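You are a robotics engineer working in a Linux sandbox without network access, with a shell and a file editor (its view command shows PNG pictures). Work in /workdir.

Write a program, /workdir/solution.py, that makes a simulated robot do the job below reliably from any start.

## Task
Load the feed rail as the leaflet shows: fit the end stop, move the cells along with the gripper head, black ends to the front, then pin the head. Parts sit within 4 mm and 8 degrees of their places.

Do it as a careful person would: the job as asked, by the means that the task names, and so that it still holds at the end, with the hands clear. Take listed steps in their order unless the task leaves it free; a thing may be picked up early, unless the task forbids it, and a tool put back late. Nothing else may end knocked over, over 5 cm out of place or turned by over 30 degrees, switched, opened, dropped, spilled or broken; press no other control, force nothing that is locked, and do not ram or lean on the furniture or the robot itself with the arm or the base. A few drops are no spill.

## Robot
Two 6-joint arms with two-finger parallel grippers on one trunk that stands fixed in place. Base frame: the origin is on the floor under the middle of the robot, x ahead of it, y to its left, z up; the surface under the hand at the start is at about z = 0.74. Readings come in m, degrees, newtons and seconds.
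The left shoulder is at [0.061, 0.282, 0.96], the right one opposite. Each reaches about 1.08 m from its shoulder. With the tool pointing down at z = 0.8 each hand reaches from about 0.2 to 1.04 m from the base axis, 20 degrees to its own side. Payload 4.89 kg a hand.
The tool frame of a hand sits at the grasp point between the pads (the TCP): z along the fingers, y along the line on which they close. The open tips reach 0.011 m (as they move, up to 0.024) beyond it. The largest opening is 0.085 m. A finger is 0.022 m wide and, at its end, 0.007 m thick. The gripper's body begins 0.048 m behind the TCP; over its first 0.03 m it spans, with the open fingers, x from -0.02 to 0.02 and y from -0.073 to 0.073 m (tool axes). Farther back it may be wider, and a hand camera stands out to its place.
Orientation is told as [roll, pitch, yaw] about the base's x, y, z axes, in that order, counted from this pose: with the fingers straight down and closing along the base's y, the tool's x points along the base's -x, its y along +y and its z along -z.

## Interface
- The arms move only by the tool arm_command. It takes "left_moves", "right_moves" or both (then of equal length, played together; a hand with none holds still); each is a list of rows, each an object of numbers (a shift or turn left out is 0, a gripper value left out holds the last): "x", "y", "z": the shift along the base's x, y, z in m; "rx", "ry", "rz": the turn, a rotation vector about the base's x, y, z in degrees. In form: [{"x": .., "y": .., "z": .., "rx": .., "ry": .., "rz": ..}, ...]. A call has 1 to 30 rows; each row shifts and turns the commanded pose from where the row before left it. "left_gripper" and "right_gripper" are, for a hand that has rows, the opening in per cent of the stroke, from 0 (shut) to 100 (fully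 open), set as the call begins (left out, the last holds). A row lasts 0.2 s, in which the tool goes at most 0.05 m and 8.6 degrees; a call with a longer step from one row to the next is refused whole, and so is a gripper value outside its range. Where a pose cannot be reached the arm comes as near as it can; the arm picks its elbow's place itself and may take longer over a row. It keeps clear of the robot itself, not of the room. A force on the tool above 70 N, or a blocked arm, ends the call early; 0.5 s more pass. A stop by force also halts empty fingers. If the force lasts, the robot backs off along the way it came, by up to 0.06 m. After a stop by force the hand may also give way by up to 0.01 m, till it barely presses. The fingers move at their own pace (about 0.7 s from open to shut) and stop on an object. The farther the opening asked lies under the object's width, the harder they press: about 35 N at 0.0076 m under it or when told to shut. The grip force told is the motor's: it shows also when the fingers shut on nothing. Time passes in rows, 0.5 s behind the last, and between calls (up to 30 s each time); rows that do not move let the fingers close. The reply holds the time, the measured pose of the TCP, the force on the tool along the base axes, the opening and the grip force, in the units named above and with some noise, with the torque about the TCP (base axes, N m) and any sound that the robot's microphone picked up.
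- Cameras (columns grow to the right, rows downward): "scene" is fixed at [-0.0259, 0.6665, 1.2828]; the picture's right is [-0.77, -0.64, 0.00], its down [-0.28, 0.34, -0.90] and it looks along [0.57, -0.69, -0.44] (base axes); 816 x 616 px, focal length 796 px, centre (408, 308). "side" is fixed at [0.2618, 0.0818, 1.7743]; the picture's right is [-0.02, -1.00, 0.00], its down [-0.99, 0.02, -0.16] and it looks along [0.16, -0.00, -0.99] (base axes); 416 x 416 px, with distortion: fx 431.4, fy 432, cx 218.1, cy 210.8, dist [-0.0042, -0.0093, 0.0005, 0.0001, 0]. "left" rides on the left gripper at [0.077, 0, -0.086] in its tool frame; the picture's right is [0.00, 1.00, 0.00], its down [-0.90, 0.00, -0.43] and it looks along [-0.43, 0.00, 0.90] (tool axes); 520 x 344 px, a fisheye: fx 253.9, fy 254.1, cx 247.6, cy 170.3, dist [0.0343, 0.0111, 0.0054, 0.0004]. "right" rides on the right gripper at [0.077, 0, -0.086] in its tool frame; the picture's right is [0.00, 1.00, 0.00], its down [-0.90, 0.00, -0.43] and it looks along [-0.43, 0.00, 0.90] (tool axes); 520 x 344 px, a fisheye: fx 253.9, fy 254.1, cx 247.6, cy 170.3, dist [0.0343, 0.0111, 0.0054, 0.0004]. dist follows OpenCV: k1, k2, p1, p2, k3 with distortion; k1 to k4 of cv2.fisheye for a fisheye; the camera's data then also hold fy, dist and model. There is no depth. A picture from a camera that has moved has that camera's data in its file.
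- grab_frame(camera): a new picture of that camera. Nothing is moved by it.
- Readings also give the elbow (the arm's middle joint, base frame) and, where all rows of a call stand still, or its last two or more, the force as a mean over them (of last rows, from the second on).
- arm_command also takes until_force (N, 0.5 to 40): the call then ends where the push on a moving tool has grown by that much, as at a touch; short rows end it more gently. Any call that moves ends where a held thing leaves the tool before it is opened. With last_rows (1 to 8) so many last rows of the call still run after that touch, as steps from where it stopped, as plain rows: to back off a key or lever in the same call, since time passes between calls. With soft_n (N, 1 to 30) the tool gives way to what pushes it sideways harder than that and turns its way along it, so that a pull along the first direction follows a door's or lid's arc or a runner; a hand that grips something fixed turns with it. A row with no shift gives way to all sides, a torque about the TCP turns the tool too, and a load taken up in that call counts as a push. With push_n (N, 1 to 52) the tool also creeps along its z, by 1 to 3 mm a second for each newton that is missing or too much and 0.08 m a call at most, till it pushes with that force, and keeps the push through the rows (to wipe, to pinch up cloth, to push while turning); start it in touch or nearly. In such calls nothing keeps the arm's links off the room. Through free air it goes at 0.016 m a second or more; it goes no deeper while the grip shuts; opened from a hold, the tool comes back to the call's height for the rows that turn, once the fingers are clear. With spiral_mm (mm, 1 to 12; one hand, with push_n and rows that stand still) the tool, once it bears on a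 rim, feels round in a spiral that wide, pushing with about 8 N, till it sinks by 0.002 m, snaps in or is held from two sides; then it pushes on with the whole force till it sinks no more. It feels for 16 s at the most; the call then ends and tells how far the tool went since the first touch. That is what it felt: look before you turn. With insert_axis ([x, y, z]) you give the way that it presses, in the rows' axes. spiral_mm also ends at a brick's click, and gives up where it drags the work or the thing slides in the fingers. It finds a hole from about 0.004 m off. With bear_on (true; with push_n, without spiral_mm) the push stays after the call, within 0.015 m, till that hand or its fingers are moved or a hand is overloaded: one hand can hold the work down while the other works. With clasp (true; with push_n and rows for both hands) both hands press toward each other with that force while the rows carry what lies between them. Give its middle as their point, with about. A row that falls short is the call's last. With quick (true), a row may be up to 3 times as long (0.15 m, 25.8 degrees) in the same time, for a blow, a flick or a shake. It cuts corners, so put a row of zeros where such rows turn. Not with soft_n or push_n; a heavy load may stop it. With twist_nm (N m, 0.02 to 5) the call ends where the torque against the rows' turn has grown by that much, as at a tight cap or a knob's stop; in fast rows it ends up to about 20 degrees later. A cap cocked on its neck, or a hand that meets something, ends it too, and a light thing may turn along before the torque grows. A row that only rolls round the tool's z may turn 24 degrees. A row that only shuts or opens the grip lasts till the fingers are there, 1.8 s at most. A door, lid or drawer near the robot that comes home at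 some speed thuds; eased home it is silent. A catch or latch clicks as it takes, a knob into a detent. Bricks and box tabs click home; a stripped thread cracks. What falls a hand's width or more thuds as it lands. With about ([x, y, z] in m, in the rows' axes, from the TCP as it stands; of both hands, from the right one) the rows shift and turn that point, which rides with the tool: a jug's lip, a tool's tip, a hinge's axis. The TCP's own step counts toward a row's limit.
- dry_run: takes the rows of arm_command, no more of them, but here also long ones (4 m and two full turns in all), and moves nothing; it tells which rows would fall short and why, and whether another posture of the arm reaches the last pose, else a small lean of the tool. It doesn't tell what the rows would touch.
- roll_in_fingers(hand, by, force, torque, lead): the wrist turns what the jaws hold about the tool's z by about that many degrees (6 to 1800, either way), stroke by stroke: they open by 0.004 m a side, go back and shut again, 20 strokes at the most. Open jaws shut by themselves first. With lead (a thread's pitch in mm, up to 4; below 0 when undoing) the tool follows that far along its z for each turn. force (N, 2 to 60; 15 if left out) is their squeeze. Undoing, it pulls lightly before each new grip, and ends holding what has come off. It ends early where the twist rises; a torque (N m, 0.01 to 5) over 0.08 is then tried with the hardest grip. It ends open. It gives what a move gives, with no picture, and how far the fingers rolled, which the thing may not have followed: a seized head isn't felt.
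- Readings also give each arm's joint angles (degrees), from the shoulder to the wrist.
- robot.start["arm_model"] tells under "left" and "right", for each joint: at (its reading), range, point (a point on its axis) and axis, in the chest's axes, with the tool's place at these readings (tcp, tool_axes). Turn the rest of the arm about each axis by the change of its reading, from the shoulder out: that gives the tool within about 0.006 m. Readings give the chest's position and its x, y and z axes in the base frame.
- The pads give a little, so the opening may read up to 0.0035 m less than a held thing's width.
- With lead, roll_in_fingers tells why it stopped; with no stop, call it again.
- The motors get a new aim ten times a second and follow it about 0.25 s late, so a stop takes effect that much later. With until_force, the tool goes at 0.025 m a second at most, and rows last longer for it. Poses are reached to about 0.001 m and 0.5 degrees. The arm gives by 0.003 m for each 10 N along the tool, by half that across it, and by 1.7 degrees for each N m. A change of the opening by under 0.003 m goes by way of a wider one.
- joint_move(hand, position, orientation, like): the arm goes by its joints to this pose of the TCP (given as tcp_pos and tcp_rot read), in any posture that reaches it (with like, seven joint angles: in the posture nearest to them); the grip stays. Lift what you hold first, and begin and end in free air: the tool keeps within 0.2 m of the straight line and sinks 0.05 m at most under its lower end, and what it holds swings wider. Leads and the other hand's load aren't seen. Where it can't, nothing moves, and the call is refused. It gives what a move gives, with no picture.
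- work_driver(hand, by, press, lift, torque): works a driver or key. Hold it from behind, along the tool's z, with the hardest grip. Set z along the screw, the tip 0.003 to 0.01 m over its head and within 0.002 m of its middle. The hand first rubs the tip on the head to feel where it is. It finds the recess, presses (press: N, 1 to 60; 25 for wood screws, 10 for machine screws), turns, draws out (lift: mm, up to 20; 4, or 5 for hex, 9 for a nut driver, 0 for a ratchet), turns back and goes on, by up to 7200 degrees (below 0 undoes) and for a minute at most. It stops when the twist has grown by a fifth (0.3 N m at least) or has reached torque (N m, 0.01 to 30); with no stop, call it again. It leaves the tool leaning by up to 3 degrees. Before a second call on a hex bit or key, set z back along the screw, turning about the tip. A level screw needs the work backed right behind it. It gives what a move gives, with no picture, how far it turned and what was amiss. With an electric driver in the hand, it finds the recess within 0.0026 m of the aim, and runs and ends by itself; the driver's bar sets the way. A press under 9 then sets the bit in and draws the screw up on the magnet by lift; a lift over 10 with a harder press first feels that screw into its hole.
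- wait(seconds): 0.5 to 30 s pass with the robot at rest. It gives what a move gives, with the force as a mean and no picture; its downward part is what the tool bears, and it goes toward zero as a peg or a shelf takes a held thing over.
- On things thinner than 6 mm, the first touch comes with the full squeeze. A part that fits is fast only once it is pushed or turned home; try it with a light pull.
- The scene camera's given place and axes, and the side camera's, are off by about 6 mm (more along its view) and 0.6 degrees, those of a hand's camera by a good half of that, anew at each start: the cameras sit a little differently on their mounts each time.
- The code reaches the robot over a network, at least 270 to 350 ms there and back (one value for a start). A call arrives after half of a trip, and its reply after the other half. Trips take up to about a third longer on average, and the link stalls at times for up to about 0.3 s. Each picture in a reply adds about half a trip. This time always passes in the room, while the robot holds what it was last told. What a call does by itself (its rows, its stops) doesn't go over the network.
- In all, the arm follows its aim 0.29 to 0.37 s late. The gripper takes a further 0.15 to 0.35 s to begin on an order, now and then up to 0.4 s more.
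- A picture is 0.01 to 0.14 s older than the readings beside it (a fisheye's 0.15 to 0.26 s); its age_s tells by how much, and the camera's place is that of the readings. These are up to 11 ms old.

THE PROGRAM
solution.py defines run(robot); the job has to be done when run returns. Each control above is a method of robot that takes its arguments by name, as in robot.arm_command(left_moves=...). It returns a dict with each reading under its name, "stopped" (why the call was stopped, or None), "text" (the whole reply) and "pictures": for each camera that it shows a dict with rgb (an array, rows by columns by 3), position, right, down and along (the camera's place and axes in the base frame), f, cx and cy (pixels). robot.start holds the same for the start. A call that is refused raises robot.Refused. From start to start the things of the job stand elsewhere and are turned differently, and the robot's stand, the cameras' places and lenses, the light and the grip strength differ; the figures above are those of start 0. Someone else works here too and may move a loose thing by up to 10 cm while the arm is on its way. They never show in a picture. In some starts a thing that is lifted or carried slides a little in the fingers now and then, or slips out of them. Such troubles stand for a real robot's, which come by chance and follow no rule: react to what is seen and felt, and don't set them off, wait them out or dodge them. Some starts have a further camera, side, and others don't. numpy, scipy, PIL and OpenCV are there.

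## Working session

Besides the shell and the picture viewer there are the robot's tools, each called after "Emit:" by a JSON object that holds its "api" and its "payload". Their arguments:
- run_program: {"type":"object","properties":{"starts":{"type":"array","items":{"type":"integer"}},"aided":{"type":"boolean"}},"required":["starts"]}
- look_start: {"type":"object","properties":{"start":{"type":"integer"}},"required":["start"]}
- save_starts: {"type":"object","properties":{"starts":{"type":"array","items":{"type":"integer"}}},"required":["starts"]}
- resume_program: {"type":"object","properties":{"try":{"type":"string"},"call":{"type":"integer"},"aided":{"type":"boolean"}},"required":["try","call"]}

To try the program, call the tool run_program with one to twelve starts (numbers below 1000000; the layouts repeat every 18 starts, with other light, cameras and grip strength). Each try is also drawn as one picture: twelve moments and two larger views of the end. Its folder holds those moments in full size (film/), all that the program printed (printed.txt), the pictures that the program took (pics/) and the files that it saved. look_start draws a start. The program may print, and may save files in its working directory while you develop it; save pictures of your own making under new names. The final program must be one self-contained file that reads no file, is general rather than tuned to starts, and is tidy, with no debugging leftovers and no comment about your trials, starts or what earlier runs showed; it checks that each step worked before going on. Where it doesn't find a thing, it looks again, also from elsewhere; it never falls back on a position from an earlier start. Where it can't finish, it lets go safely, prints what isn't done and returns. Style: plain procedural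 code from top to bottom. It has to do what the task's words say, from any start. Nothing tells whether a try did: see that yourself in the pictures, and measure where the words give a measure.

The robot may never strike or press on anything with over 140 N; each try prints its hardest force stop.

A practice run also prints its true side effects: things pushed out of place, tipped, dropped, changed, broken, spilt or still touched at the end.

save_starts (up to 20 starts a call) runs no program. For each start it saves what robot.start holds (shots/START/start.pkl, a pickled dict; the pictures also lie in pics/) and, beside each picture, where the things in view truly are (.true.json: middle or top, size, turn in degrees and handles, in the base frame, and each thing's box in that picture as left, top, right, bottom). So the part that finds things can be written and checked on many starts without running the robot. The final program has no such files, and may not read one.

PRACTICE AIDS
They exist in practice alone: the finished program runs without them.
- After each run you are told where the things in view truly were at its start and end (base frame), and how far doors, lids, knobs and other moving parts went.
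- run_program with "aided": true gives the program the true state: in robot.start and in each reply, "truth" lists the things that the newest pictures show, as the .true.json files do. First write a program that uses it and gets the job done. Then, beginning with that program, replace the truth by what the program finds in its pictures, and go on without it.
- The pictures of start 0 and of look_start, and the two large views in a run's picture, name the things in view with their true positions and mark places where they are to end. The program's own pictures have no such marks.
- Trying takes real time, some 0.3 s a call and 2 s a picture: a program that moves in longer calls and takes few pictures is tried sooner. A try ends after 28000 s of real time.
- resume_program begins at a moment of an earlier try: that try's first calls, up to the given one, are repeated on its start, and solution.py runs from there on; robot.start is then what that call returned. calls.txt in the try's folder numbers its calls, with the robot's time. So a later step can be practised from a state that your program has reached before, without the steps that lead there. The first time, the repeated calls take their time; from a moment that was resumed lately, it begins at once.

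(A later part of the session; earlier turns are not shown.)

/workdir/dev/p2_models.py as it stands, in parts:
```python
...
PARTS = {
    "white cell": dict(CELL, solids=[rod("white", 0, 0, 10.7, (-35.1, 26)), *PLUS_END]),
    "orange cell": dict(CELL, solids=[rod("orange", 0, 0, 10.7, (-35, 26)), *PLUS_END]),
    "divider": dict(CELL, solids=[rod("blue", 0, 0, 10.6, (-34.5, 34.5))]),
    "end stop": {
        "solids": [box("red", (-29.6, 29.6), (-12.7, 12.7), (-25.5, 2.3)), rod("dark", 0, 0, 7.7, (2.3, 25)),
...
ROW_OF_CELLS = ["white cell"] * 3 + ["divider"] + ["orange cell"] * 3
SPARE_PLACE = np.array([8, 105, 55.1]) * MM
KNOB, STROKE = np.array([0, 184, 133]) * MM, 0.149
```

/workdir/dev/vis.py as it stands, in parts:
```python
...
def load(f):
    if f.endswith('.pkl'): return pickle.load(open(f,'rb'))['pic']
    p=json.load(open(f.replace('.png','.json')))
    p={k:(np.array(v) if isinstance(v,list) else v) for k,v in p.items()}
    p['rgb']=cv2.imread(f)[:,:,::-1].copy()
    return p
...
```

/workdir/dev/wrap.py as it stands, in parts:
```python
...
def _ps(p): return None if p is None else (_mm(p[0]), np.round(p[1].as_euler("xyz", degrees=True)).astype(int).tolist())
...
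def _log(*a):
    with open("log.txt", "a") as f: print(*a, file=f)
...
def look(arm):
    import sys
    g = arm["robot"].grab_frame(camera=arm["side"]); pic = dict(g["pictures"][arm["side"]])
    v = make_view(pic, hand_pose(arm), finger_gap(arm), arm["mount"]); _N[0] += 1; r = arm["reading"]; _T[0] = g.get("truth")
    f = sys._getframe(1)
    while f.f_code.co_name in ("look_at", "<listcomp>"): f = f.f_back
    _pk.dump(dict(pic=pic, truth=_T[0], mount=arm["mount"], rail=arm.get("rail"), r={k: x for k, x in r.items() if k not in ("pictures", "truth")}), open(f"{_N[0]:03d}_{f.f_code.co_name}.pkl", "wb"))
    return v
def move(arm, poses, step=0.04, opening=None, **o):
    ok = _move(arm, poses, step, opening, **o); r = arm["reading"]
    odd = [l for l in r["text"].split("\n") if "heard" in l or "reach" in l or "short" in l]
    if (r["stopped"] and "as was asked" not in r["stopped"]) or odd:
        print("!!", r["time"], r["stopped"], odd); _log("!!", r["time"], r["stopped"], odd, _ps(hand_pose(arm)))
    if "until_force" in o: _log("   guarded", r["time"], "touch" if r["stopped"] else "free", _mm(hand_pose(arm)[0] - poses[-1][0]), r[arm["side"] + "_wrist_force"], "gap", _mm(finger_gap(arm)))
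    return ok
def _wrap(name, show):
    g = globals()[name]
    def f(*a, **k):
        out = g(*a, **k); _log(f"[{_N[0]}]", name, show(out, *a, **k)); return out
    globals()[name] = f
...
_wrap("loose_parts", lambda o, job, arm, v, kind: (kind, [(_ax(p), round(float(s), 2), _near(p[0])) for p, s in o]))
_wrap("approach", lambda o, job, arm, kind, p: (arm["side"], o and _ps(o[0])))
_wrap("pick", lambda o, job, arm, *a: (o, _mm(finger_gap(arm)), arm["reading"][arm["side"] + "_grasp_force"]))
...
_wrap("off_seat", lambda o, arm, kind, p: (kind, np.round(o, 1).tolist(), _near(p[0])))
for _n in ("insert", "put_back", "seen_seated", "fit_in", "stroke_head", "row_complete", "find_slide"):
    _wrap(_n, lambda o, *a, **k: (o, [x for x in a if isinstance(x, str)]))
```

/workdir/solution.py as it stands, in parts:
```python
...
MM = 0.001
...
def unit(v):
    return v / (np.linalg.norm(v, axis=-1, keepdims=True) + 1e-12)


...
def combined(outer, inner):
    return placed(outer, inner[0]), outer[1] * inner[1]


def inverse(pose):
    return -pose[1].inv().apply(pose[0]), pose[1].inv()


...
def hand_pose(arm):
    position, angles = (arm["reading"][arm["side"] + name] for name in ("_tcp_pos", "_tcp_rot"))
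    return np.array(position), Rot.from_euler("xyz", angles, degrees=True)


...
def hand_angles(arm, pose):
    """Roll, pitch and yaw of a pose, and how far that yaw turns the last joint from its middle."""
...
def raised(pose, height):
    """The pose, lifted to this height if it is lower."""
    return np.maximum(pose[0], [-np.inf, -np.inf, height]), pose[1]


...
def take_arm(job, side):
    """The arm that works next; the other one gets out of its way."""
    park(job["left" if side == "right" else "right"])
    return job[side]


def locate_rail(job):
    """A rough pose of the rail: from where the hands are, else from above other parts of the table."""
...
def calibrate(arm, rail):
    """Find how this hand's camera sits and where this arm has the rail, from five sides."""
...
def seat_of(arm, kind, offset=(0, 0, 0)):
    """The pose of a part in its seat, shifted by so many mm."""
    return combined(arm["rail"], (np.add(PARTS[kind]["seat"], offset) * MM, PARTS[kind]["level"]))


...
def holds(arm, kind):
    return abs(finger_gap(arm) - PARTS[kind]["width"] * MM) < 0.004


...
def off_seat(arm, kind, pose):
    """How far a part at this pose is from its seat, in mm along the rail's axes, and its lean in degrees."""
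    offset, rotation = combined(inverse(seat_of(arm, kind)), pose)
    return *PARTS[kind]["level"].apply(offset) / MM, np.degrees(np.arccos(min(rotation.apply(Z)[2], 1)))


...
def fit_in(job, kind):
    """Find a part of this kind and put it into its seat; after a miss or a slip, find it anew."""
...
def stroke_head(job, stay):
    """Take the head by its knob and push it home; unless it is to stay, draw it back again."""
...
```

```bash
cd /workdir/dev; sed -i 's/SPARE_PLACE = np.array(\[8, 105, 55.1\])/SPARE_PLACE = np.array([3, 105, 55.1])/' p2_models.py
python - <<'E'
s=open('wrap.py').read()
s=s.replace('''_wrap("approach", lambda o, job, arm, kind, p: (arm["side"], o and _ps(o[0])))''','''_wrap("approach", lambda o, job, arm, kind, p: (arm["side"], o and (_ps(o["grip"]), _ps(o["end"]), o["to seat"])))''')
s=s.replace('"put_back"','"set_down"')
s=s.replace('''while f.f_code.co_name in ("look_at", "<listcomp>")''','''while f.f_code.co_name in ("look_at", "<listcomp>", "close_views")''')
s=s.replace('''    if "until_force" in o:''','''    if not ok and not r["stopped"]: _log("!! missed", r["time"], _ps(hand_pose(arm)), poses and _ps(poses[-1]), r[arm["side"] + "_joint angles"])
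    if "until_force" in o:''')
open('wrap.py','w').write(s)
open('stress.py','w').write('''
_insert, _load = insert, load_rail
_S = {"rng": None, "todo": []}
def insert(job, arm, kind, held):
    rng = _S["rng"]
    if kind not in _S["todo"]: return _insert(job, arm, kind, held)
    _S["todo"].remove(kind); part = PARTS[kind]
    hand_at = lambda o: combined(seat_of(arm, kind, o), inverse(held))
    x, _, z, _ = off_seat(arm, kind, combined(hand_pose(arm), held))
    x, z = max(x, -100 - part["seat"][0]), max(z + 80, part["carry"] - part["seat"][2])
    route = [hand_at(o) for o in ((x, part["lane"], z), (0, part["lane"], z), (0, 0, z))]
    path = [arm["aim"], raised(arm["aim"], route[0][0][2]), *route]
    L = np.r_[0, np.cumsum([np.linalg.norm(b[0] - a[0]) + 1e-6 for a, b in zip(path, path[1:])])]
    u = rng.uniform(0.03, L[-1]); k = int(np.searchsorted(L, u)); t = (u - L[k - 1]) / (L[k] - L[k - 1])
    a, b = (np.r_[p[0], hand_angles(arm, p)[0]] for p in (path[k - 1], path[k])); v = a + t * (b - a)
    tilt = rng.uniform(-1, 1, 2) * (TILT if k > 1 else 0)
    p = v[:3], Rot.from_euler("xyz", v[3:] + [*tilt, 0], degrees=True)
    move(arm, path[1:k] + [p], step=0.02)
    move(arm, [(p[0] + unit(b - a)[:3] * 0.02, p[1])], step=0.005, opening=(part["width"] + 12) * MM)
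    move(arm, [], opening=0)
    _log("## dropped", kind, _ps(combined(inverse(arm["rail"]), p)))
    if holds(arm, kind): return _insert(job, arm, kind, held)
    return False
def load_rail(job):
    _S["rng"] = rng = np.random.default_rng(int(job["left"]["robot"].start["pictures"]["scene"]["rgb"].sum()) + SEED)
    if MODE == "cells":
        _S["todo"] = [str(k) for k in rng.choice(ROW_OF_CELLS, 3, replace=False)]
        return _load(job)
    _S["todo"] = ["end stop", "lock pin"]
    rail = locate_rail(job)
    for side in ("left", "right"): calibrate(take_arm(job, side), rail)
    a = fit_in(job, "end stop") if "stop" in MODE else None
    b = (stroke_head(job, stay=True) and fit_in(job, "lock pin")) if "pin" in MODE else None
    return f"stress stop={a} pin={b}"
''')
E
cat > build.sh <<'E'
#!/bin/bash
cd /workdir/dev; cat p[1-6]_*.py > ../solution.py; [ -n "$1" ] && cat wrap.py >> ../solution.py
[ "$1" = stress ] && { echo "MODE, TILT, SEED = '$2', $3, ${4:-0}" >> ../solution.py; cat stress.py >> ../solution.py; }
python -c "import ast;ast.parse(open('../solution.py').read())"; wc -l ../solution.py
E
./build.sh stress stop+pin 30; python -c "
import pickle;s=pickle.load(open('../shots/0/start.pkl','rb'));print(s.keys(),s['pictures'].keys())"; python -m pyflakes ../solution.py 2>&1 | head
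```

```text
1006 ../solution.py
dict_keys(['stopped', 'text', 'time', 'left_tcp_pos', 'left_tcp_rot', 'left_wrist_force', 'left_wrist_torque', 'left_finger_gap', 'left_grasp_force', 'left_joint angles', 'left_elbow', 'right_tcp_pos', 'right_tcp_rot', 'right_wrist_force', 'right_wrist_torque', 'right_finger_gap', 'right_grasp_force', 'right_joint angles', 'right_elbow', 'chest position', 'chest axes', 'pictures', 'arm_model']) dict_keys(['scene', 'right', 'left', 'side'])
python3.13: No module named pyflakes
```

Emit:
{"api": "run_program", "payload": {"starts": [0,1,2,3,5,7,12,16], "aided": true}}

```text
start 0: the program ran to its end; ended at 439 s after 156 calls; force stops 0; side effects: none; picture: runs/014_start0/film.png
truly, at the start (base frame, m): trial cell middle [0.35, 0.179, 0.756], turned -80.0 degrees; trial cell middle [0.371, 0.054, 0.756], turned -80.0 degrees; trial cell middle [0.385, -0.028, 0.756], turned -80.0 degrees; round lot divider middle [0.357, 0.137, 0.756], turned -80.0 degrees; trial cell middle [0.343, 0.22, 0.756], turned -80.0 degrees; trial cell middle [0.364, 0.096, 0.756], turned -80.0 degrees; trial cell middle [0.378, 0.013, 0.756], turned -80.0 degrees; end stop middle [0.377, -0.122, 0.766], turned -74.0 degrees; lock pin middle [0.351, -0.213, 0.773], turned -57.0 degrees; sliding gripper head middle [0.555, 0.182, 0.828], slid to 0.0 (shut 0.0, open 0.149); pin block middle [0.351, -0.213, 0.759], turned -57.0 degrees; leaflet middle [0.789, 0.026, 0.873], turned -78.0 degrees; grooved cell tray middle [0.364, 0.096, 0.744], turned -80.0 degrees
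truly, at the end (base frame, m): trial cell middle [0.35, 0.179, 0.756], turned -80.0 degrees; trial cell middle [0.371, 0.054, 0.756], turned -80.0 degrees; trial cell middle [0.385, -0.028, 0.756], turned -80.0 degrees; round lot divider middle [0.357, 0.137, 0.756], turned -80.0 degrees; trial cell middle [0.343, 0.22, 0.756], turned -80.0 degrees; trial cell middle [0.364, 0.096, 0.756], turned -80.0 degrees; trial cell middle [0.378, 0.013, 0.756], turned -80.0 degrees; end stop middle [0.535, 0.04, 0.809], turned 74.0 degrees; lock pin middle [0.351, -0.213, 0.773], turned -57.0 degrees; sliding gripper head middle [0.555, 0.179, 0.828], slid to 0.0035 (shut 0.0, open 0.149); pin block middle [0.351, -0.213, 0.759], turned -57.0 degrees
truly, parts that move: sliding gripper head slides from 0 (shut) to 149 (open) mm: 0 at the start, 0 to 90 on the way, 3.5 at the end
!! 81.6 None ['heard: thud']
Not finished: stress stop=False pin=False.

start 1: the program ran to its end; ended at 428 s after 173 calls; force stops 0; side effects: none; picture: runs/014_start1/film.png
truly, at the start (base frame, m): trial cell middle [0.425, 0.141, 0.756], turned -97.0 degrees; trial cell middle [0.41, 0.015, 0.756], turned -97.0 degrees; trial cell middle [0.401, -0.068, 0.756], turned -97.0 degrees; round lot divider middle [0.42, 0.099, 0.756], turned -97.0 degrees; trial cell middle [0.43, 0.182, 0.756], turned -97.0 degrees; trial cell middle [0.415, 0.057, 0.756], turned -97.0 degrees; trial cell middle [0.406, -0.026, 0.756], turned -97.0 degrees; end stop middle [0.443, -0.149, 0.766], turned -93.0 degrees; lock pin middle [0.441, -0.207, 0.773], turned -109.0 degrees; pin block middle [0.441, -0.207, 0.759], turned -109.0 degrees; sliding gripper head middle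 [0.605, 0.182, 0.828], slid to 0.0 (shut 0.0, open 0.149); grooved cell tray middle [0.415, 0.057, 0.744], turned -97.0 degrees; leaflet middle [0.861, 0.025, 0.873], turned -94.0 degrees
truly, at the end (base frame, m): trial cell middle [0.425, 0.141, 0.756], turned -97.0 degrees; trial cell middle [0.41, 0.015, 0.756], turned -97.0 degrees; trial cell middle [0.401, -0.068, 0.756], turned -97.0 degrees; round lot divider middle [0.42, 0.099, 0.756], turned -97.0 degrees; trial cell middle [0.43, 0.182, 0.756], turned -97.0 degrees; trial cell middle [0.415, 0.057, 0.756], turned -97.0 degrees; trial cell middle [0.405, -0.026, 0.756], turned -97.0 degrees; end stop middle [0.582, -0.153, 0.822], turned -90.0 degrees; lock pin middle [0.583, 0.105, 0.805], turned -90.0 degrees; pin block middle [0.441, -0.207, 0.759], turned -109.0 degrees
truly, parts that move: sliding gripper head slides from 0 (shut) to 149 (open) mm: 0 at the start, 0 to 149.2 on the way, 149.2 at the end
!! 79.0 None ['heard: thud']
!! 189.4 None ['heard: thud']
Not finished: stress stop=True pin=False.

start 2: the program ran to its end; ended at 402 s after 155 calls; force stops 0; side effects: none; picture: runs/014_start2/film.png
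truly, at the start (base frame, m): trial cell middle [0.346, 0.212, 0.756], turned -90.0 degrees; trial cell middle [0.347, 0.086, 0.756], turned -90.0 degrees; trial cell middle [0.347, 0.002, 0.756], turned -90.0 degrees; round lot divider middle [0.346, 0.17, 0.756], turned -90.0 degrees; trial cell middle [0.346, 0.254, 0.756], turned -90.0 degrees; trial cell middle [0.346, 0.128, 0.756], turned -90.0 degrees; trial cell middle [0.347, 0.044, 0.756], turned -90.0 degrees; end stop middle [0.303, -0.08, 0.766], turned -74.0 degrees; lock pin middle [0.402, -0.237, 0.766], turned -24.0 degrees; sliding gripper head middle [0.505, 0.182, 0.828], slid to 0.0 (shut 0.0, open 0.149); leaflet middle [0.726, 0.06, 0.873], turned -91.0 degrees; grooved cell tray middle [0.346, 0.128, 0.744], turned -90.0 degrees; pin block middle [0.349, -0.208, 0.759], turned -90.0 degrees
truly, at the end (base frame, m): trial cell middle [0.346, 0.212, 0.756], turned -90.0 degrees; trial cell middle [0.347, 0.086, 0.756], turned -90.0 degrees; trial cell middle [0.347, 0.002, 0.756], turned -90.0 degrees; round lot divider middle [0.346, 0.17, 0.756], turned -90.0 degrees; trial cell middle [0.346, 0.254, 0.756], turned -90.0 degrees; trial cell middle [0.346, 0.128, 0.756], turned -90.0 degrees; trial cell middle [0.347, 0.044, 0.756], turned -90.0 degrees; end stop middle [0.482, -0.153, 0.822], turned -90.0 degrees; lock pin middle [0.631, 0.094, 0.764], turned -105.0 degrees; pin block middle [0.349, -0.208, 0.759], turned -90.0 degrees
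truly, parts that move: sliding gripper head slides from 0 (shut) to 149 (open) mm: 0 at the start, 0 to 149.2 on the way, 149.2 at the end
!! 79.2 None ['heard: thud']
!! 209.1 None ['heard: thud']
Not finished: stress stop=True pin=False.

start 3: the program ran to its end; ended at 412 s after 169 calls; force stops 0; side effects: none; picture: runs/014_start3/film.png
truly, at the start (base frame, m): trial cell middle [0.341, 0.167, 0.756], turned -104.0 degrees; trial cell middle [0.311, 0.045, 0.756], turned -104.0 degrees; trial cell middle [0.291, -0.037, 0.756], turned -104.0 degrees; round lot divider middle [0.331, 0.126, 0.756], turned -104.0 degrees; trial cell middle [0.351, 0.208, 0.756], turned -104.0 degrees; trial cell middle [0.321, 0.086, 0.756], turned -104.0 degrees; trial cell middle [0.301, 0.004, 0.756], turned -104.0 degrees; end stop middle [0.37, -0.134, 0.766], turned -81.0 degrees; lock pin middle [0.367, -0.23, 0.773], turned -116.0 degrees; sliding gripper head middle [0.505, 0.182, 0.828], slid to 0.0 (shut 0.0, open 0.149); leaflet middle [0.705, 0.122, 0.873], turned -81.0 degrees; pin block middle [0.367, -0.23, 0.759], turned -116.0 degrees; grooved cell tray middle [0.321, 0.086, 0.744], turned -104.0 degrees
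truly, at the end (base frame, m): trial cell middle [0.341, 0.167, 0.756], turned -104.0 degrees; trial cell middle [0.311, 0.045, 0.756], turned -104.0 degrees; trial cell middle [0.291, -0.037, 0.756], turned -104.0 degrees; round lot divider middle [0.331, 0.126, 0.756], turned -104.0 degrees; trial cell middle [0.351, 0.208, 0.756], turned -104.0 degrees; trial cell middle [0.321, 0.086, 0.756], turned -104.0 degrees; trial cell middle [0.301, 0.004, 0.756], turned -104.0 degrees; end stop middle [0.482, -0.153, 0.822], turned -90.0 degrees; lock pin middle [0.485, 0.107, 0.805], turned 92.0 degrees; pin block middle [0.367, -0.23, 0.759], turned -116.0 degrees
truly, parts that move: sliding gripper head slides from 0 (shut) to 149 (open) mm: 0 at the start, 0 to 149.2 on the way, 149.2 at the end
!! 78.5 None ['heard: thud']
!! 199.0 None ['heard: thud']
Not finished: stress stop=True pin=False.

start 5: the program ran to its end; ended at 503 s after 185 calls; force stops 0; side effects: none; picture: runs/014_start5/film.png
truly, at the start (base frame, m): trial cell middle [0.373, 0.145, 0.756], turned -85.0 degrees; trial cell middle [0.384, 0.019, 0.756], turned -85.0 degrees; trial cell middle [0.391, -0.065, 0.756], turned -85.0 degrees; round lot divider middle [0.376, 0.103, 0.756], turned -85.0 degrees; trial cell middle [0.369, 0.186, 0.756], turned -85.0 degrees; trial cell middle [0.38, 0.061, 0.756], turned -85.0 degrees; trial cell middle [0.387, -0.023, 0.756], turned -85.0 degrees; end stop middle [0.401, -0.134, 0.766], turned -96.0 degrees; lock pin middle [0.321, -0.205, 0.766], turned 164.0 degrees; sliding gripper head middle [0.555, 0.132, 0.828], slid to 0.0 (shut 0.0, open 0.149); pin block middle [0.399, -0.258, 0.759], turned -90.0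 degrees; grooved cell tray middle [0.38, 0.061, 0.744], turned -85.0 degrees; leaflet middle [0.749, -0.14, 0.873], turned -92.0 degrees
truly, at the end (base frame, m): trial cell middle [0.373, 0.145, 0.756], turned -85.0 degrees; trial cell middle [0.384, 0.019, 0.756], turned -85.0 degrees; trial cell middle [0.391, -0.065, 0.756], turned -85.0 degrees; round lot divider middle [0.376, 0.103, 0.756], turned -85.0 degrees; trial cell middle [0.369, 0.186, 0.756], turned -85.0 degrees; trial cell middle [0.38, 0.061, 0.756], turned -85.0 degrees; trial cell middle [0.387, -0.023, 0.756], turned -85.0 degrees; end stop middle [0.535, -0.01, 0.809], turned -136.0 degrees; lock pin middle [0.321, -0.205, 0.766], turned 164.0 degrees; pin block middle [0.397, -0.257, 0.759], turned -91.0 degrees; sliding gripper head middle [0.555, 0.128, 0.828], slid to 0.0039 (shut 0.0, open 0.149)
truly, parts that move: sliding gripper head slides from 0 (shut) to 149 (open) mm: 0 at the start, 0 to 90 on the way, 3.9 at the end
!! 77.4 None ['heard: thud']
Not finished: stress stop=False pin=False.

start 7: the program ran to its end; ended at 387 s after 136 calls; force stops 0; side effects: none; picture: runs/014_start7/film.png
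truly, at the start (base frame, m): trial cell middle [0.452, 0.2, 0.756], turned -96.0 degrees; trial cell middle [0.438, 0.075, 0.756], turned -96.0 degrees; trial cell middle [0.429, -0.009, 0.756], turned -96.0 degrees; round lot divider middle [0.447, 0.158, 0.756], turned -96.0 degrees; trial cell middle [0.457, 0.242, 0.756], turned -96.0 degrees; trial cell middle [0.443, 0.117, 0.756], turned -96.0 degrees; trial cell middle [0.433, 0.033, 0.756], turned -96.0 degrees; end stop middle [0.434, -0.1, 0.766], turned -50.0 degrees; lock pin middle [0.494, -0.133, 0.766], turned 29.0 degrees; sliding gripper head middle [0.605, 0.182, 0.828], slid to 0.0 (shut 0.0, open 0.149); pin block middle [0.449, -0.208, 0.759], turned -90.0 degrees; leaflet middle [0.825, 0.1, 0.873], turned -84.0 degrees; grooved cell tray middle [0.443, 0.117, 0.744], turned -96.0 degrees
truly, at the end (base frame, m): trial cell middle [0.452, 0.2, 0.756], turned -96.0 degrees; trial cell middle [0.438, 0.075, 0.756], turned -96.0 degrees; trial cell middle [0.429, -0.009, 0.756], turned -96.0 degrees; round lot divider middle [0.447, 0.158, 0.756], turned -96.0 degrees; trial cell middle [0.457, 0.242, 0.756], turned -96.0 degrees; trial cell middle [0.443, 0.117, 0.756], turned -96.0 degrees; trial cell middle [0.433, 0.033, 0.756], turned -96.0 degrees; end stop middle [0.584, 0.04, 0.809], turned 48.0 degrees; lock pin middle [0.494, -0.133, 0.766], turned 29.0 degrees; sliding gripper head middle [0.605, 0.18, 0.828], slid to 0.0022 (shut 0.0, open 0.149); pin block middle [0.449, -0.208, 0.759], turned -90.0 degrees
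truly, parts that move: sliding gripper head slides from 0 (shut) to 149 (open) mm: 0 at the start, 0 to 90 on the way, 2.2 at the end
Not finished: stress stop=False pin=False.

start 12: the program ran to its end; ended at 451 s after 154 calls; force stops 0; side effects: none; picture: runs/014_start12/film.png
truly, at the start (base frame, m): trial cell middle [0.337, 0.064, 0.756], turned -75.0 degrees; trial cell middle [0.37, -0.058, 0.756], turned -75.0 degrees; trial cell middle [0.392, -0.139, 0.756], turned -75.0 degrees; round lot divider middle [0.348, 0.023, 0.756], turned -75.0 degrees; trial cell middle [0.326, 0.104, 0.756], turned -75.0 degrees; trial cell middle [0.359, -0.018, 0.756], turned -75.0 degrees; trial cell middle [0.381, -0.099, 0.756], turned -75.0 degrees; end stop middle [0.396, -0.232, 0.766], turned -179.0 degrees; lock pin middle [0.306, -0.229, 0.773], turned -125.0 degrees; sliding gripper head middle [0.555, 0.082, 0.828], slid to 0.0 (shut 0.0, open 0.149); leaflet middle [0.777, -0.048, 0.873], turned -87.0 degrees
truly, at the end (base frame, m): trial cell middle [0.337, 0.064, 0.756], turned -75.0 degrees; trial cell middle [0.37, -0.058, 0.756], turned -75.0 degrees; trial cell middle [0.392, -0.139, 0.756], turned -75.0 degrees; round lot divider middle [0.348, 0.023, 0.756], turned -75.0 degrees; trial cell middle [0.326, 0.104, 0.756], turned -75.0 degrees; trial cell middle [0.359, -0.018, 0.756], turned -75.0 degrees; trial cell middle [0.381, -0.099, 0.756], turned -75.0 degrees; end stop middle [0.537, -0.06, 0.809], turned -126.0 degrees; lock pin middle [0.306, -0.229, 0.773], turned -125.0 degrees; pin block middle [0.306, -0.229, 0.759], turned -125.0 degrees
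truly, parts that move: sliding gripper head slides from 0 (shut) to 149 (open) mm: 0 at the start, 0 to 90 on the way, 2.6 at the end
Not finished: stress stop=False pin=False.

start 16: the program ran to its end; ended at 408 s after 168 calls; force stops 0; side effects: none; picture: runs/014_start16/film.png
truly, at the start (base frame, m): trial cell middle [0.64, 0.159, 0.756], turned -105.0 degrees; trial cell middle [0.607, 0.037, 0.756], turned -105.0 degrees; trial cell middle [0.585, -0.044, 0.756], turned -105.0 degrees; round lot divider middle [0.629, 0.118, 0.756], turned -105.0 degrees; trial cell middle [0.651, 0.199, 0.756], turned -105.0 degrees; trial cell middle [0.618, 0.078, 0.756], turned -105.0 degrees; trial cell middle [0.596, -0.003, 0.756], turned -105.0 degrees; end stop middle [0.628, -0.168, 0.766], turned -80.0 degrees; lock pin middle [0.749, -0.285, 0.773], turned -60.0 degrees; sliding gripper head middle [0.805, 0.182, 0.828], slid to 0.0 (shut 0.0, open 0.149); pin block middle [0.749, -0.285, 0.759], turned -60.0 degrees; grooved cell tray middle [0.618, 0.078, 0.744], turned -105.0 degrees
truly, at the end (base frame, m): trial cell middle [0.64, 0.159, 0.756], turned -105.0 degrees; trial cell middle [0.607, 0.037, 0.756], turned -105.0 degrees; trial cell middle [0.585, -0.044, 0.756], turned -105.0 degrees; round lot divider middle [0.629, 0.118, 0.756], turned -105.0 degrees; trial cell middle [0.651, 0.199, 0.756], turned -105.0 degrees; trial cell middle [0.618, 0.078, 0.756], turned -105.0 degrees; trial cell middle [0.596, -0.003, 0.756], turned -105.0 degrees; end stop middle [0.782, -0.153, 0.822], turned -90.0 degrees; lock pin middle [0.713, -0.003, 0.749], turned -13.0 degrees
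truly, parts that move: sliding gripper head slides from 0 (shut) to 149 (open) mm: 0 at the start, 0 to 149.2 on the way, 149.2 at the end
Not finished: stress stop=True pin=False.
```

```bash
cd /workdir/runs; for s in 0 7; do echo "=== $s"; sed -n '/## dropped/,$p' 014_start$s/log.txt | cut -c1-230 | head -32; done
```

```text
=== 0
## dropped end stop ([-151.2, -123.6, 169.1], [-10, 12, 15])
[18] seen_seated (False, ['end stop'])
[19] loose_parts ('end stop', [(([446.2, -300.0, 755.1], [-1.0, -0.09, 0.01]), 0.95, 'true [0.444, -0.304, 0.753] 11.0 90 err [2.2, 4.0, 2.1]'), (([446.0, -303.9, 751.6], [-1.0, -0.09, 0.02]), 0.93, 'true [0.444, -0.304, 0.753] 11
[21] loose_parts ('end stop', [(([445.8, -302.5, 751.5], [-1.0, -0.09, -0.02]), 0.75, 'true [0.444, -0.304, 0.753] 11.0 90 err [1.8, 1.5, -1.5]')])
[21] approach ('right', (([430.8, -303.8, 767.7], [0, 0, 5]), ([520.4, 106.2, 823.6], [0, 0, 0]), False))
   guarded 119.4 free [-0.1, -1.1, 0.4] [-0.5, 0.5, 0.9] gap 30.1
[21] pick (True, 16.2, 34.9)
   guarded 135.5 touch [1.3, 1.2, 8.4] [0.1, -0.6, 0.6] gap 15.4
[21] set_down (None, ['end stop'])
[22] loose_parts ('end stop', [(([558.7, 107.9, 810.5], [1.0, 0.0, 0.0]), 0.66, 'true [0.534, 0.107, 0.809] 0.0 90 err [24.7, 0.9, 1.5]')])
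[24] loose_parts ('end stop', [(([535.7, 108.3, 809.0], [-1.0, -0.01, -0.0]), 0.91, 'true [0.534, 0.107, 0.809] 0.0 90 err [1.7, 1.3, 0.0]')])
[26] loose_parts ('end stop', [])
[26] approach ('right', None)
[27] loose_parts ('end stop', [(([531.7, 87.3, 824.9], [-0.99, -0.04, -0.15]), 0.7, 'true [0.534, 0.107, 0.809] 0.0 90 err [-2.3, -19.7, 15.9]'), (([536.1, 108.8, 808.1], [-1.0, -0.0, -0.02]), 0.66, 'true [0.534, 0.107, 0.809] 0.0
[29] loose_parts ('end stop', [(([567.6, 140.1, 804.9], [-0.1, 0.99, 0.01]), 0.59, 'true [0.534, 0.107, 0.809] 0.0 90 err [33.6, 33.1, -4.1]')])
[29] approach ('right', None)
[31] loose_parts ('end stop', [])
[31] approach ('right', None)
[32] loose_parts ('end stop', [])
[33] loose_parts ('end stop', [])
[34] loose_parts ('end stop', [(([533.7, 101.0, 813.2], [-0.99, 0.1, -0.01]), 0.63, 'true [0.534, 0.107, 0.809] 0.0 90 err [-0.3, -6.0, 4.2]')])
[36] loose_parts ('end stop', [])
[36] approach ('right', None)
[37] loose_parts ('end stop', [])
[38] loose_parts ('end stop', [(([557.4, 106.5, 810.7], [1.0, -0.0, -0.01]), 0.66, 'true [0.534, 0.107, 0.809] 0.0 90 err [23.4, -0.5, 1.7]')])
[40] loose_parts ('end stop', [(([534.8, 107.0, 809.3], [-1.0, -0.01, 0.01]), 0.93, 'true [0.534, 0.107, 0.809] 0.0 90 err [0.8, -0.0, 0.3]')])
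[42] loose_parts ('end stop', [])
[42] approach ('left', None)
[43] loose_parts ('end stop', [(([531.2, 87.9, 824.2], [-0.99, -0.08, -0.13]), 0.69, 'true [0.534, 0.107, 0.809] 0.0 90 err [-2.8, -19.1, 15.2]'), (([535.1, 109.6, 806.4], [-1.0, -0.01, -0.01]), 0.67, 'true [0.534, 0.107, 0.809] 0
[45] loose_parts ('end stop', [(([559.3, 135.2, 807.8], [-0.05, 1.0, -0.01]), 0.58, 'true [0.534, 0.107, 0.809] 0.0 90 err [25.3, 28.2, -1.2]')])
[45] approach ('left', None)
[47] loose_parts ('end stop', [])
=== 7
## dropped end stop ([-27.2, -152.3, 169.0], [-21, -24, 0])
[18] seen_seated (False, ['end stop'])
[19] loose_parts ('end stop', [(([538.2, -297.7, 756.2], [0.97, 0.22, -0.04]), 0.89, 'true [0.537, -0.303, 0.753] -112.0 90 err [1.2, 5.3, 3.2]'), (([538.4, -301.1, 752.9], [0.97, 0.23, -0.03]), 0.88, 'true [0.537, -0.303, 0.753] 
[21] loose_parts ('end stop', [(([536.8, -301.3, 752.5], [0.97, 0.25, 0.01]), 0.98, 'true [0.537, -0.303, 0.753] -112.0 90 err [-0.2, 1.7, -0.5]')])
[21] approach ('right', (([551.4, -297.7, 768.7], [0, 0, 14]), ([569.3, 106.3, 823.5], [0, 0, -180]), False))
   guarded 119.3 free [0.6, -0.2, 0.5] [-0.2, 1.1, 0.4] gap 29.6
[21] pick (True, 15.7, 41.4)
   guarded 135.2 touch [-0.3, -0.8, 9.8] [-0.4, 1.0, 0.2] gap 15.7
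[21] set_down (None, ['end stop'])
[22] loose_parts ('end stop', [(([584.2, 106.4, 811.6], [-1.0, -0.0, -0.09]), 0.78, 'true [0.584, 0.105, 0.809] 0.0 90 err [0.2, 1.4, 2.6]')])
[24] loose_parts ('end stop', [])
[24] approach ('right', None)
[25] loose_parts ('end stop', [(([583.5, 104.4, 810.7], [-1.0, 0.01, -0.03]), 0.69, 'true [0.584, 0.105, 0.809] 0.0 90 err [-0.5, -0.6, 1.7]')])
[27] loose_parts ('end stop', [])
[27] approach ('right', None)
[28] loose_parts ('end stop', [])
[29] loose_parts ('end stop', [])
[30] loose_parts ('end stop', [(([584.5, 98.8, 812.5], [-0.98, 0.2, -0.05]), 0.81, 'true [0.584, 0.105, 0.809] 0.0 90 err [0.5, -6.2, 3.5]')])
[32] loose_parts ('end stop', [])
[32] approach ('right', None)
[33] loose_parts ('end stop', [])
[34] loose_parts ('end stop', [(([608.2, 105.0, 809.9], [1.0, 0.01, 0.02]), 0.66, 'true [0.584, 0.105, 0.809] 0.0 90 err [24.2, -0.0, 0.9]')])
[36] loose_parts ('end stop', [(([584.7, 105.2, 809.2], [-1.0, -0.0, -0.01]), 0.87, 'true [0.584, 0.105, 0.809] 0.0 90 err [0.7, 0.2, 0.2]')])
[38] loose_parts ('end stop', [])
[38] approach ('left', None)
[39] loose_parts ('end stop', [(([585.8, 105.5, 808.5], [-1.0, -0.0, 0.01]), 0.64, 'true [0.584, 0.105, 0.809] 0.0 90 err [1.8, 0.5, -0.5]'), (([587.2, 109.3, 804.6], [-1.0, -0.01, -0.0]), 0.6, 'true [0.584, 0.105, 0.809] 0.0 90 e
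[41] loose_parts ('end stop', [])
[41] approach ('left', None)
[43] loose_parts ('end stop', [])
[43] approach ('left', None)
[44] loose_parts ('end stop', [])
[45] loose_parts ('end stop', [])
```

```bash
cd /workdir/runs; for s in 1; do echo "=== $s"; sed -n '/## dropped lock/,$p' 014_start$s/log.txt | cut -c1-230 | head -40; done
```

```text
=== 1
## dropped lock pin ([-129.0, -117.9, 167.8], [30, -2, -3])
[31] seen_seated (False, ['lock pin'])
[32] find_slide (np.float64(0.14885659195861672), [])
[33] loose_parts ('lock pin', [(([491.9, -87.2, 746.5], [-0.7, 0.71, -0.03]), 0.77, 'true [0.469, -0.063, 0.749] 46.0 90 err [22.9, -24.2, -2.5]')])
[35] loose_parts ('lock pin', [(([492.8, -83.7, 748.1], [-0.72, 0.69, 0.06]), 0.74, 'true [0.469, -0.063, 0.749] 46.0 90 err [23.8, -20.7, -0.9]')])
[35] approach ('right', (([481.0, -72.2, 764.2], [0, 0, -44]), ([568.8, 105.2, 819.9], [0, 0, 0]), False))
   guarded 229.0 free [-0.8, -0.4, 0.8] [-0.3, 1.1, 0.0] gap 32.3
[35] pick (True, 18.0, 33.1)
   guarded 241.3 touch [0.3, 0.9, 10.3] [0.7, -0.7, 0.9] gap 18.0
[35] set_down (None, ['lock pin'])
[36] loose_parts ('lock pin', [(([552.4, 104.8, 812.3], [1.0, -0.01, 0.05]), 0.82, 'true [0.554, 0.105, 0.806] 88.0 92 err [-1.6, -0.2, 6.3]')])
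[38] loose_parts ('lock pin', [(([553.9, 105.9, 806.0], [1.0, -0.01, -0.0]), 0.92, 'true [0.554, 0.105, 0.806] 88.0 92 err [-0.1, 0.9, -0.0]')])
[38] approach ('right', (([570.4, 105.8, 822.1], [0, 0, 0]), ([568.8, 105.2, 819.9], [0, 0, -180]), False))
   guarded 274.5 free [-0.4, -1.3, 0.6] [0.5, -0.1, 0.0] gap 31.9
[38] pick (True, 18.0, 32.7)
   guarded 289.9 touch [-1.4, 0.2, 10.9] [0.5, 0.5, 0.8] gap 18.0
[38] set_down (None, ['lock pin'])
[39] loose_parts ('lock pin', [(([585.1, 106.1, 803.9], [-1.0, 0.0, 0.04]), 0.93, 'true [0.583, 0.105, 0.805] -90.0 90 err [2.1, 1.1, -1.1]')])
[41] loose_parts ('lock pin', [])
[41] approach ('right', None)
[42] loose_parts ('lock pin', [(([583.6, 103.2, 807.1], [-1.0, -0.04, 0.06]), 0.79, 'true [0.583, 0.105, 0.805] -90.0 90 err [0.6, -1.8, 2.1]')])
[44] loose_parts ('lock pin', [])
[44] approach ('right', None)
[45] loose_parts ('lock pin', [(([582.6, 105.6, 805.6], [-1.0, -0.03, 0.01]), 0.82, 'true [0.583, 0.105, 0.805] -90.0 90 err [-0.4, 0.6, 0.6]')])
[47] loose_parts ('lock pin', [])
[47] approach ('right', None)
[48] loose_parts ('lock pin', [])
[49] loose_parts ('lock pin', [])
[50] loose_parts ('lock pin', [(([587.0, 109.4, 802.6], [-1.0, 0.02, -0.05]), 0.82, 'true [0.583, 0.105, 0.805] -90.0 90 err [4.0, 4.4, -2.4]')])
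[52] loose_parts ('lock pin', [])
[52] approach ('right', None)
[53] loose_parts ('lock pin', [(([584.2, 105.3, 802.9], [-1.0, 0.01, 0.05]), 0.9, 'true [0.583, 0.105, 0.805] -90.0 90 err [1.2, 0.3, -2.1]')])
[55] loose_parts ('lock pin', [])
[55] approach ('left', None)
[56] loose_parts ('lock pin', [(([582.6, 105.1, 804.9], [-0.99, -0.06, 0.08]), 0.74, 'true [0.583, 0.105, 0.805] -90.0 90 err [-0.4, 0.1, -0.1]')])
[58] loose_parts ('lock pin', [])
[58] approach ('left', None)
[59] loose_parts ('lock pin', [])
[60] loose_parts ('lock pin', [])
[61] loose_parts ('lock pin', [])
```

```bash
cd /workdir/runs; for s in 2 16; do echo "=== $s"; sed -n '/## dropped/,$p' 014_start$s/log.txt | cut -c1-200 | grep -v "\[\])$" | head -48; done; grep -h "## dropped" 014_*/log.txt
```

```text
=== 2
## dropped end stop ([-179.4, -79.5, 153.5], [0, 0, 16])
[18] seen_seated (False, ['end stop'])
[19] loose_parts ('end stop', [(([302.5, -79.0, 762.1], [-0.0, -0.01, 1.0]), 0.95, 'true [0.303, -0.079, 0.766] -73.0 0 err [-0.5, 0.0, -3.9]')])
[21] loose_parts ('end stop', [(([302.7, -77.5, 764.4], [0.0, 0.0, 1.0]), 0.99, 'true [0.303, -0.079, 0.766] -73.0 0 err [-0.3, 1.5, -1.6]')])
[21] approach ('right', (([302.7, -77.5, 793.4], [0, 0, 17]), ([482.2, -151.0, 850.5], [0, 0, 0]), True))
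   guarded 113.7 free [-0.1, 0.2, 0.4] [0.1, 0.3, -0.1] gap 29.9
[21] pick (True, 16.1, 19.8)
[21] off_seat ('end stop', [-179.5, 74.1, -56.5, 0.0], 'true [0.303, -0.079, 0.766] -73.0 0 err [-0.4, 1.7, -1.1]')
[22] see_held (([0.8, 1.4, -29.5], [0.0, 0.02, 1.0]), 'true [0.483, -0.152, 0.88] -90.0 0 err [0.2, 1.6, -1.3]')
   guarded 125.9 touch [0.5, -0.3, 14.0] [-0.8, -0.6, -0.8] gap 16.1
[22] off_seat ('end stop', [0.5, -0.4, 10.0, 0.2], 'true [0.483, -0.152, 0.88] -90.0 0 err [-0.3, 0.6, -48.6]')
[23] see_held (([-0.2, 1.6, -29.0], [-0.0, 0.01, 1.0]), 'true [0.482, -0.152, 0.847] -89.0 1 err [-0.6, 1.6, -1.4]')
   guarded 132.3 touch [-0.2, -0.0, 15.0] [-0.4, -0.2, -1.3] gap 16.1
[23] off_seat ('end stop', [-0.1, 0.0, 11.0, 0.1], 'true [0.482, -0.152, 0.847] -89.0 1 err [0.0, 1.0, -14.5]')
[24] see_held (([-0.5, 1.7, -28.9], [-0.0, 0.01, 1.0]), 'true [0.482, -0.153, 0.845] -90.0 1 err [-0.1, 1.6, -1.0]')
   guarded 139.5 touch [0.1, 0.1, 3.5] [0.1, 0.1, -0.9] gap 16.1
[24] off_seat ('end stop', [0.1, -0.3, -0.4, 0.2], 'true [0.482, -0.153, 0.845] -90.0 1 err [0.3, 1.6, -24.0]')
[24] insert (True, ['end stop'])
[26] off_seat ('end stop', [0.2, -0.4, 0.1, 0.5], 'true [0.482, -0.153, 0.822] -90.0 0 err [0.4, 1.6, -0.4]')
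[26] seen_seated (True, ['end stop'])
[26] fit_in (True, ['end stop'])
   guarded 160.2 free [-0.5, 0.3, -1.1] [0.1, -0.6, 0.2] gap 39.9
   guarded 169.0 free [-0.7, 2.9, -1.0] [2.3, 7.5, 1.1] gap 22.0
[27] loose_parts ('lock pin', [(([402.5, -235.7, 769.7], [-0.07, 0.05, 1.0]), 0.86, 'true [0.402, -0.237, 0.766] -24.0 0 err [0.5, 1.3, 3.7]')])
[29] loose_parts ('lock pin', [(([401.4, -235.6, 766.1], [0.0, 0.01, 1.0]), 0.93, 'true [0.402, -0.237, 0.766] -24.0 0 err [-0.6, 1.4, 0.1]')])
[29] approach ('right', (([401.4, -235.6, 799.1], [0, 0, 5]), ([559.6, 36.7, 859.5], [0, 0, 0]), True))
   guarded 197.0 free [0.2, 0.3, -1.0] [-1.6, 0.8, -0.4] gap 31.9
[29] pick (True, 18.2, 19.2)
[29] off_seat ('lock pin', [-158.6, -271.7, -61.5, 0.0], 'true [0.402, -0.237, 0.766] -24.0 0 err [-0.4, 1.7, -1.0]')
!! 209.1 None ['heard: thud'] ([556.7, 96.5, 906.7], [28, 28, 0])
## dropped lock pin ([55.6, 95.3, 168.0], [28, 28, 0])
[33] seen_seated (False, ['lock pin'])
[35] loose_parts ('lock pin', [(([591.0, 110.1, 803.2], [0.02, -1.0, -0.06]), 0.66, 'true [0.631, 0.094, 0.764] -105.0 139 err [-40.0, 16.1, 39.2]'), (([641.3, 98.2, 747.5], [-1.0, -0.01, -0.06]), 0.8
[37] loose_parts ('lock pin', [(([636.9, 91.9, 752.9], [-0.93, 0.28, -0.24]), 0.74, 'true [0.631, 0.094, 0.764] -105.0 139 err [5.9, -2.1, -11.1]')])
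[37] approach ('right', None)
[37] approach ('right', None)
[38] loose_parts ('lock pin', [(([604.5, 68.2, 802.1], [-0.9, -0.42, -0.08]), 0.58, 'true [0.631, 0.094, 0.764] -105.0 139 err [-26.5, -25.8, 38.1]'), (([625.1, 116.7, 747.5], [0.03, -1.0, -0.02]), 0.
[40] loose_parts ('lock pin', [(([637.2, 94.9, 750.8], [-0.99, 0.14, -0.06]), 0.74, 'true [0.631, 0.094, 0.764] -105.0 139 err [6.2, 0.9, -13.2]')])
[40] approach ('right', None)
[40] approach ('right', None)
[42] loose_parts ('lock pin', [(([571.6, 97.4, 803.2], [0.21, 0.98, -0.04]), 0.61, 'true [0.631, 0.094, 0.764] -105.0 139 err [-59.4, 3.4, 39.2]'), (([644.4, 87.4, 746.7], [-0.93, 0.36, -0.01]), 0.83,
[44] loose_parts ('lock pin', [(([638.5, 94.4, 751.9], [-0.98, 0.16, -0.08]), 0.79, 'true [0.631, 0.094, 0.764] -105.0 139 err [7.5, 0.4, -12.1]')])
[44] approach ('right', None)
[44] approach ('right', None)
[47] loose_parts ('lock pin', [(([592.9, 74.7, 799.3], [-0.01, 1.0, -0.02]), 0.65, 'true [0.631, 0.094, 0.764] -105.0 139 err [-38.1, -19.3, 35.3]'), (([640.5, 92.0, 749.7], [-0.98, 0.17, -0.07]), 0.7
[49] loose_parts ('lock pin', [(([638.4, 92.7, 747.1], [-0.97, 0.16, -0.18]), 0.7, 'true [0.631, 0.094, 0.764] -105.0 139 err [7.4, -1.3, -16.9]')])
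[49] approach ('left', None)
[49] approach ('left', None)
=== 16
## dropped end stop ([-153.4, -167.1, 105.4], [0, 0, 9])
[18] seen_seated (False, ['end stop'])
[19] loose_parts ('end stop', [(([633.3, -167.1, 764.4], [0.0, 0.01, 1.0]), 0.98, 'true [0.632, -0.167, 0.766] -87.0 0 err [1.3, -0.1, -1.6]')])
[21] loose_parts ('end stop', [(([633.0, -166.0, 765.4], [-0.0, 0.0, 1.0]), 0.99, 'true [0.632, -0.167, 0.766] -87.0 0 err [1.0, 1.0, -0.6]')])
[21] approach ('right', (([633.0, -166.0, 794.4], [0, 0, 3]), ([782.9, -152.4, 851.0], [0, 0, 0]), True))
   guarded 109.6 free [2.6, 0.4, -0.0] [0.5, 0.2, -0.2] gap 29.9
[21] pick (True, 16.0, 29.5)
[21] off_seat ('end stop', [-147.3, -13.0, -56.6, 0.0], 'true [0.632, -0.167, 0.766] -87.0 0 err [3.6, 1.3, -0.5]')
[22] see_held (([-2.6, 0.6, -29.5], [0.01, 0.01, 1.0]), 'true [0.781, -0.153, 0.881] -90.0 0 err [0.8, 0.4, -1.2]')
   guarded 122.0 touch [0.5, 0.0, 3.2] [-0.7, 0.4, -0.7] gap 16.0
[22] off_seat ('end stop', [0.5, -0.0, -0.8, 0.2], 'true [0.781, -0.153, 0.881] -90.0 0 err [2.4, 0.6, -59.8]')
[22] insert (True, ['end stop'])
[24] off_seat ('end stop', [0.2, -0.4, -0.3, 0.2], 'true [0.782, -0.153, 0.822] -90.0 0 err [1.1, 0.3, -0.3]')
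[24] seen_seated (True, ['end stop'])
[24] fit_in (True, ['end stop'])
   guarded 143.1 free [-0.8, -1.2, -0.3] [-0.5, -1.1, 0.5] gap 40.4
   guarded 152.0 free [-0.5, 2.2, 0.1] [-2.2, 7.9, -0.7] gap 21.9
[25] loose_parts ('lock pin', [(([778.5, -305.7, 751.5], [-0.84, 0.54, 0.03]), 0.84, 'true [0.749, -0.285, 0.773] -60.0 0 err [29.5, -20.7, -21.5]')])
[27] loose_parts ('lock pin', [(([750.1, -284.1, 772.9], [0.02, -0.01, 1.0]), 0.85, 'true [0.749, -0.285, 0.773] -60.0 0 err [1.1, 0.9, -0.1]')])
[29] loose_parts ('lock pin', [(([749.3, -284.8, 772.7], [0.05, 0.01, 1.0]), 0.85, 'true [0.749, -0.285, 0.773] -60.0 0 err [0.3, 0.2, -0.3]')])
[29] approach ('right', (([743.2, -284.4, 806.0], [0, -15, -4]), ([854.2, 35.4, 860.1], [0, -15, 0]), True))
   guarded 188.6 free [1.1, 0.5, -1.2] [-0.4, -0.7, 0.0] gap 32.1
[29] pick (True, 17.6, 30.3)
[29] off_seat ('lock pin', [-110.5, -319.4, -55.5, 0.0], 'true [0.749, -0.285, 0.773] -60.0 0 err [1.4, 0.7, -1.4]')
## dropped lock pin ([-39.0, 2.9, 168.2], [-3, -28, -1])
[33] seen_seated (False, ['lock pin'])
[35] loose_parts ('lock pin', [(([709.1, 15.0, 773.0], [0.01, 0.02, 1.0]), 0.82, 'true [0.713, -0.003, 0.749] -13.0 90 err [-3.9, 18.0, 24.0]')])
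[37] loose_parts ('lock pin', [(([712.8, -2.2, 746.6], [0.31, 0.95, 0.07]), 0.71, 'true [0.713, -0.003, 0.749] -13.0 90 err [-0.2, 0.8, -2.4]')])
[37] approach ('right', None)
[38] loose_parts ('lock pin', [(([713.4, -2.6, 746.6], [0.19, 0.98, 0.01]), 0.71, 'true [0.713, -0.003, 0.749] -13.0 90 err [0.4, 0.4, -2.4]')])
[40] loose_parts ('lock pin', [(([712.1, -3.2, 748.4], [0.28, 0.95, 0.13]), 0.72, 'true [0.713, -0.003, 0.749] -13.0 90 err [-0.9, -0.2, -0.6]')])
[40] approach ('right', None)
[41] loose_parts ('lock pin', [(([715.0, -0.9, 743.8], [0.31, 0.95, -0.03]), 0.84, 'true [0.713, -0.003, 0.749] -13.0 90 err [2.0, 2.1, -5.2]')])
!! missed 256.6 ([720.9, 51.2, 827.4], [0, 0, 0]) ([715.0, 49.1, 823.8], [0, 0, 0]) [26.1, 52.7, 0.0, 59.4, 112.0, 90.2, 26.4]
[43] loose_parts ('lock pin', [(([720.3, 27.7, 752.0], [-0.28, -0.96, 0.02]), 0.7, 'true [0.713, -0.003, 0.749] -13.0 90 err [7.3, 30.7, 3.0]')])
[43] approach ('right', None)
[44] loose_parts ('lock pin', [(([712.7, -5.7, 747.7], [0.35, 0.94, -0.0]), 0.84, 'true [0.713, -0.003, 0.749] -13.0 90 err [-0.3, -2.7, -1.3]')])
[46] loose_parts ('lock pin', [(([711.6, -3.0, 750.8], [0.3, 0.95, 0.02]), 0.72, 'true [0.713, -0.003, 0.749] -13.0 90 err [-1.4, 0.0, 1.8]')])
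[46] approach ('right', None)
[48] loose_parts ('lock pin', [(([709.5, -8.9, 769.7], [-0.09, 0.05, 0.99]), 0.76, 'true [0.713, -0.003, 0.749] -13.0 90 err [-3.5, -5.9, 20.7]')])
[50] loose_parts ('lock pin', [(([711.6, -3.0, 748.6], [0.34, 0.94, 0.04]), 0.77, 'true [0.713, -0.003, 0.749] -13.0 90 err [-1.4, 0.0, -0.4]')])
[50] approach ('right', None)
[51] loose_parts ('lock pin', [(([710.8, -4.7, 745.9], [0.26, 0.96, 0.07]), 0.86, 'true [0.713, -0.003, 0.749] -13.0 90 err [-2.2, -1.7, -3.1]')])
[53] loose_parts ('lock pin', [(([721.0, 28.0, 748.4], [-0.29, -0.96, 0.04]), 0.67, 'true [0.713, -0.003, 0.749] -13.0 90 err [8.0, 31.0, -0.6]')])
[53] approach ('left', None)
[54] loose_parts ('lock pin', [(([712.5, -1.9, 746.3], [0.27, 0.96, 0.04]), 0.8, 'true [0.713, -0.003, 0.749] -13.0 90 err [-0.5, 1.1, -2.7]')])
[56] loose_parts ('lock pin', [(([721.5, 28.4, 747.5], [-0.29, -0.96, 0.03]), 0.68, 'true [0.713, -0.003, 0.749] -13.0 90 err [8.5, 31.4, -1.5]')])
[56] approach ('left', None)
## dropped end stop ([-151.2, -123.6, 169.1], [-10, 12, 15])
## dropped end stop ([-139.3, -148.3, 164.3], [0, 0, -3])
## dropped lock pin ([-129.0, -117.9, 167.8], [30, -2, -3])
## dropped end stop ([-22.1, -152.3, 169.0], [-6, 7, 0])
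## dropped end stop ([-153.4, -167.1, 105.4], [0, 0, 9])
## dropped lock pin ([-39.0, 2.9, 168.2], [-3, -28, -1])
## dropped end stop ([-179.4, -79.5, 153.5], [0, 0, 16])
## dropped lock pin ([55.6, 95.3, 168.0], [28, 28, 0])
## dropped end stop ([-85.5, -152.3, 169.0], [-7, 5, 0])
## dropped lock pin ([-107.2, -61.7, 168.1], [21, 22, 1])
## dropped end stop ([-34.7, -152.3, 169.0], [-17, 13, 0])
## dropped end stop ([-27.2, -152.3, 169.0], [-21, -24, 0])
```

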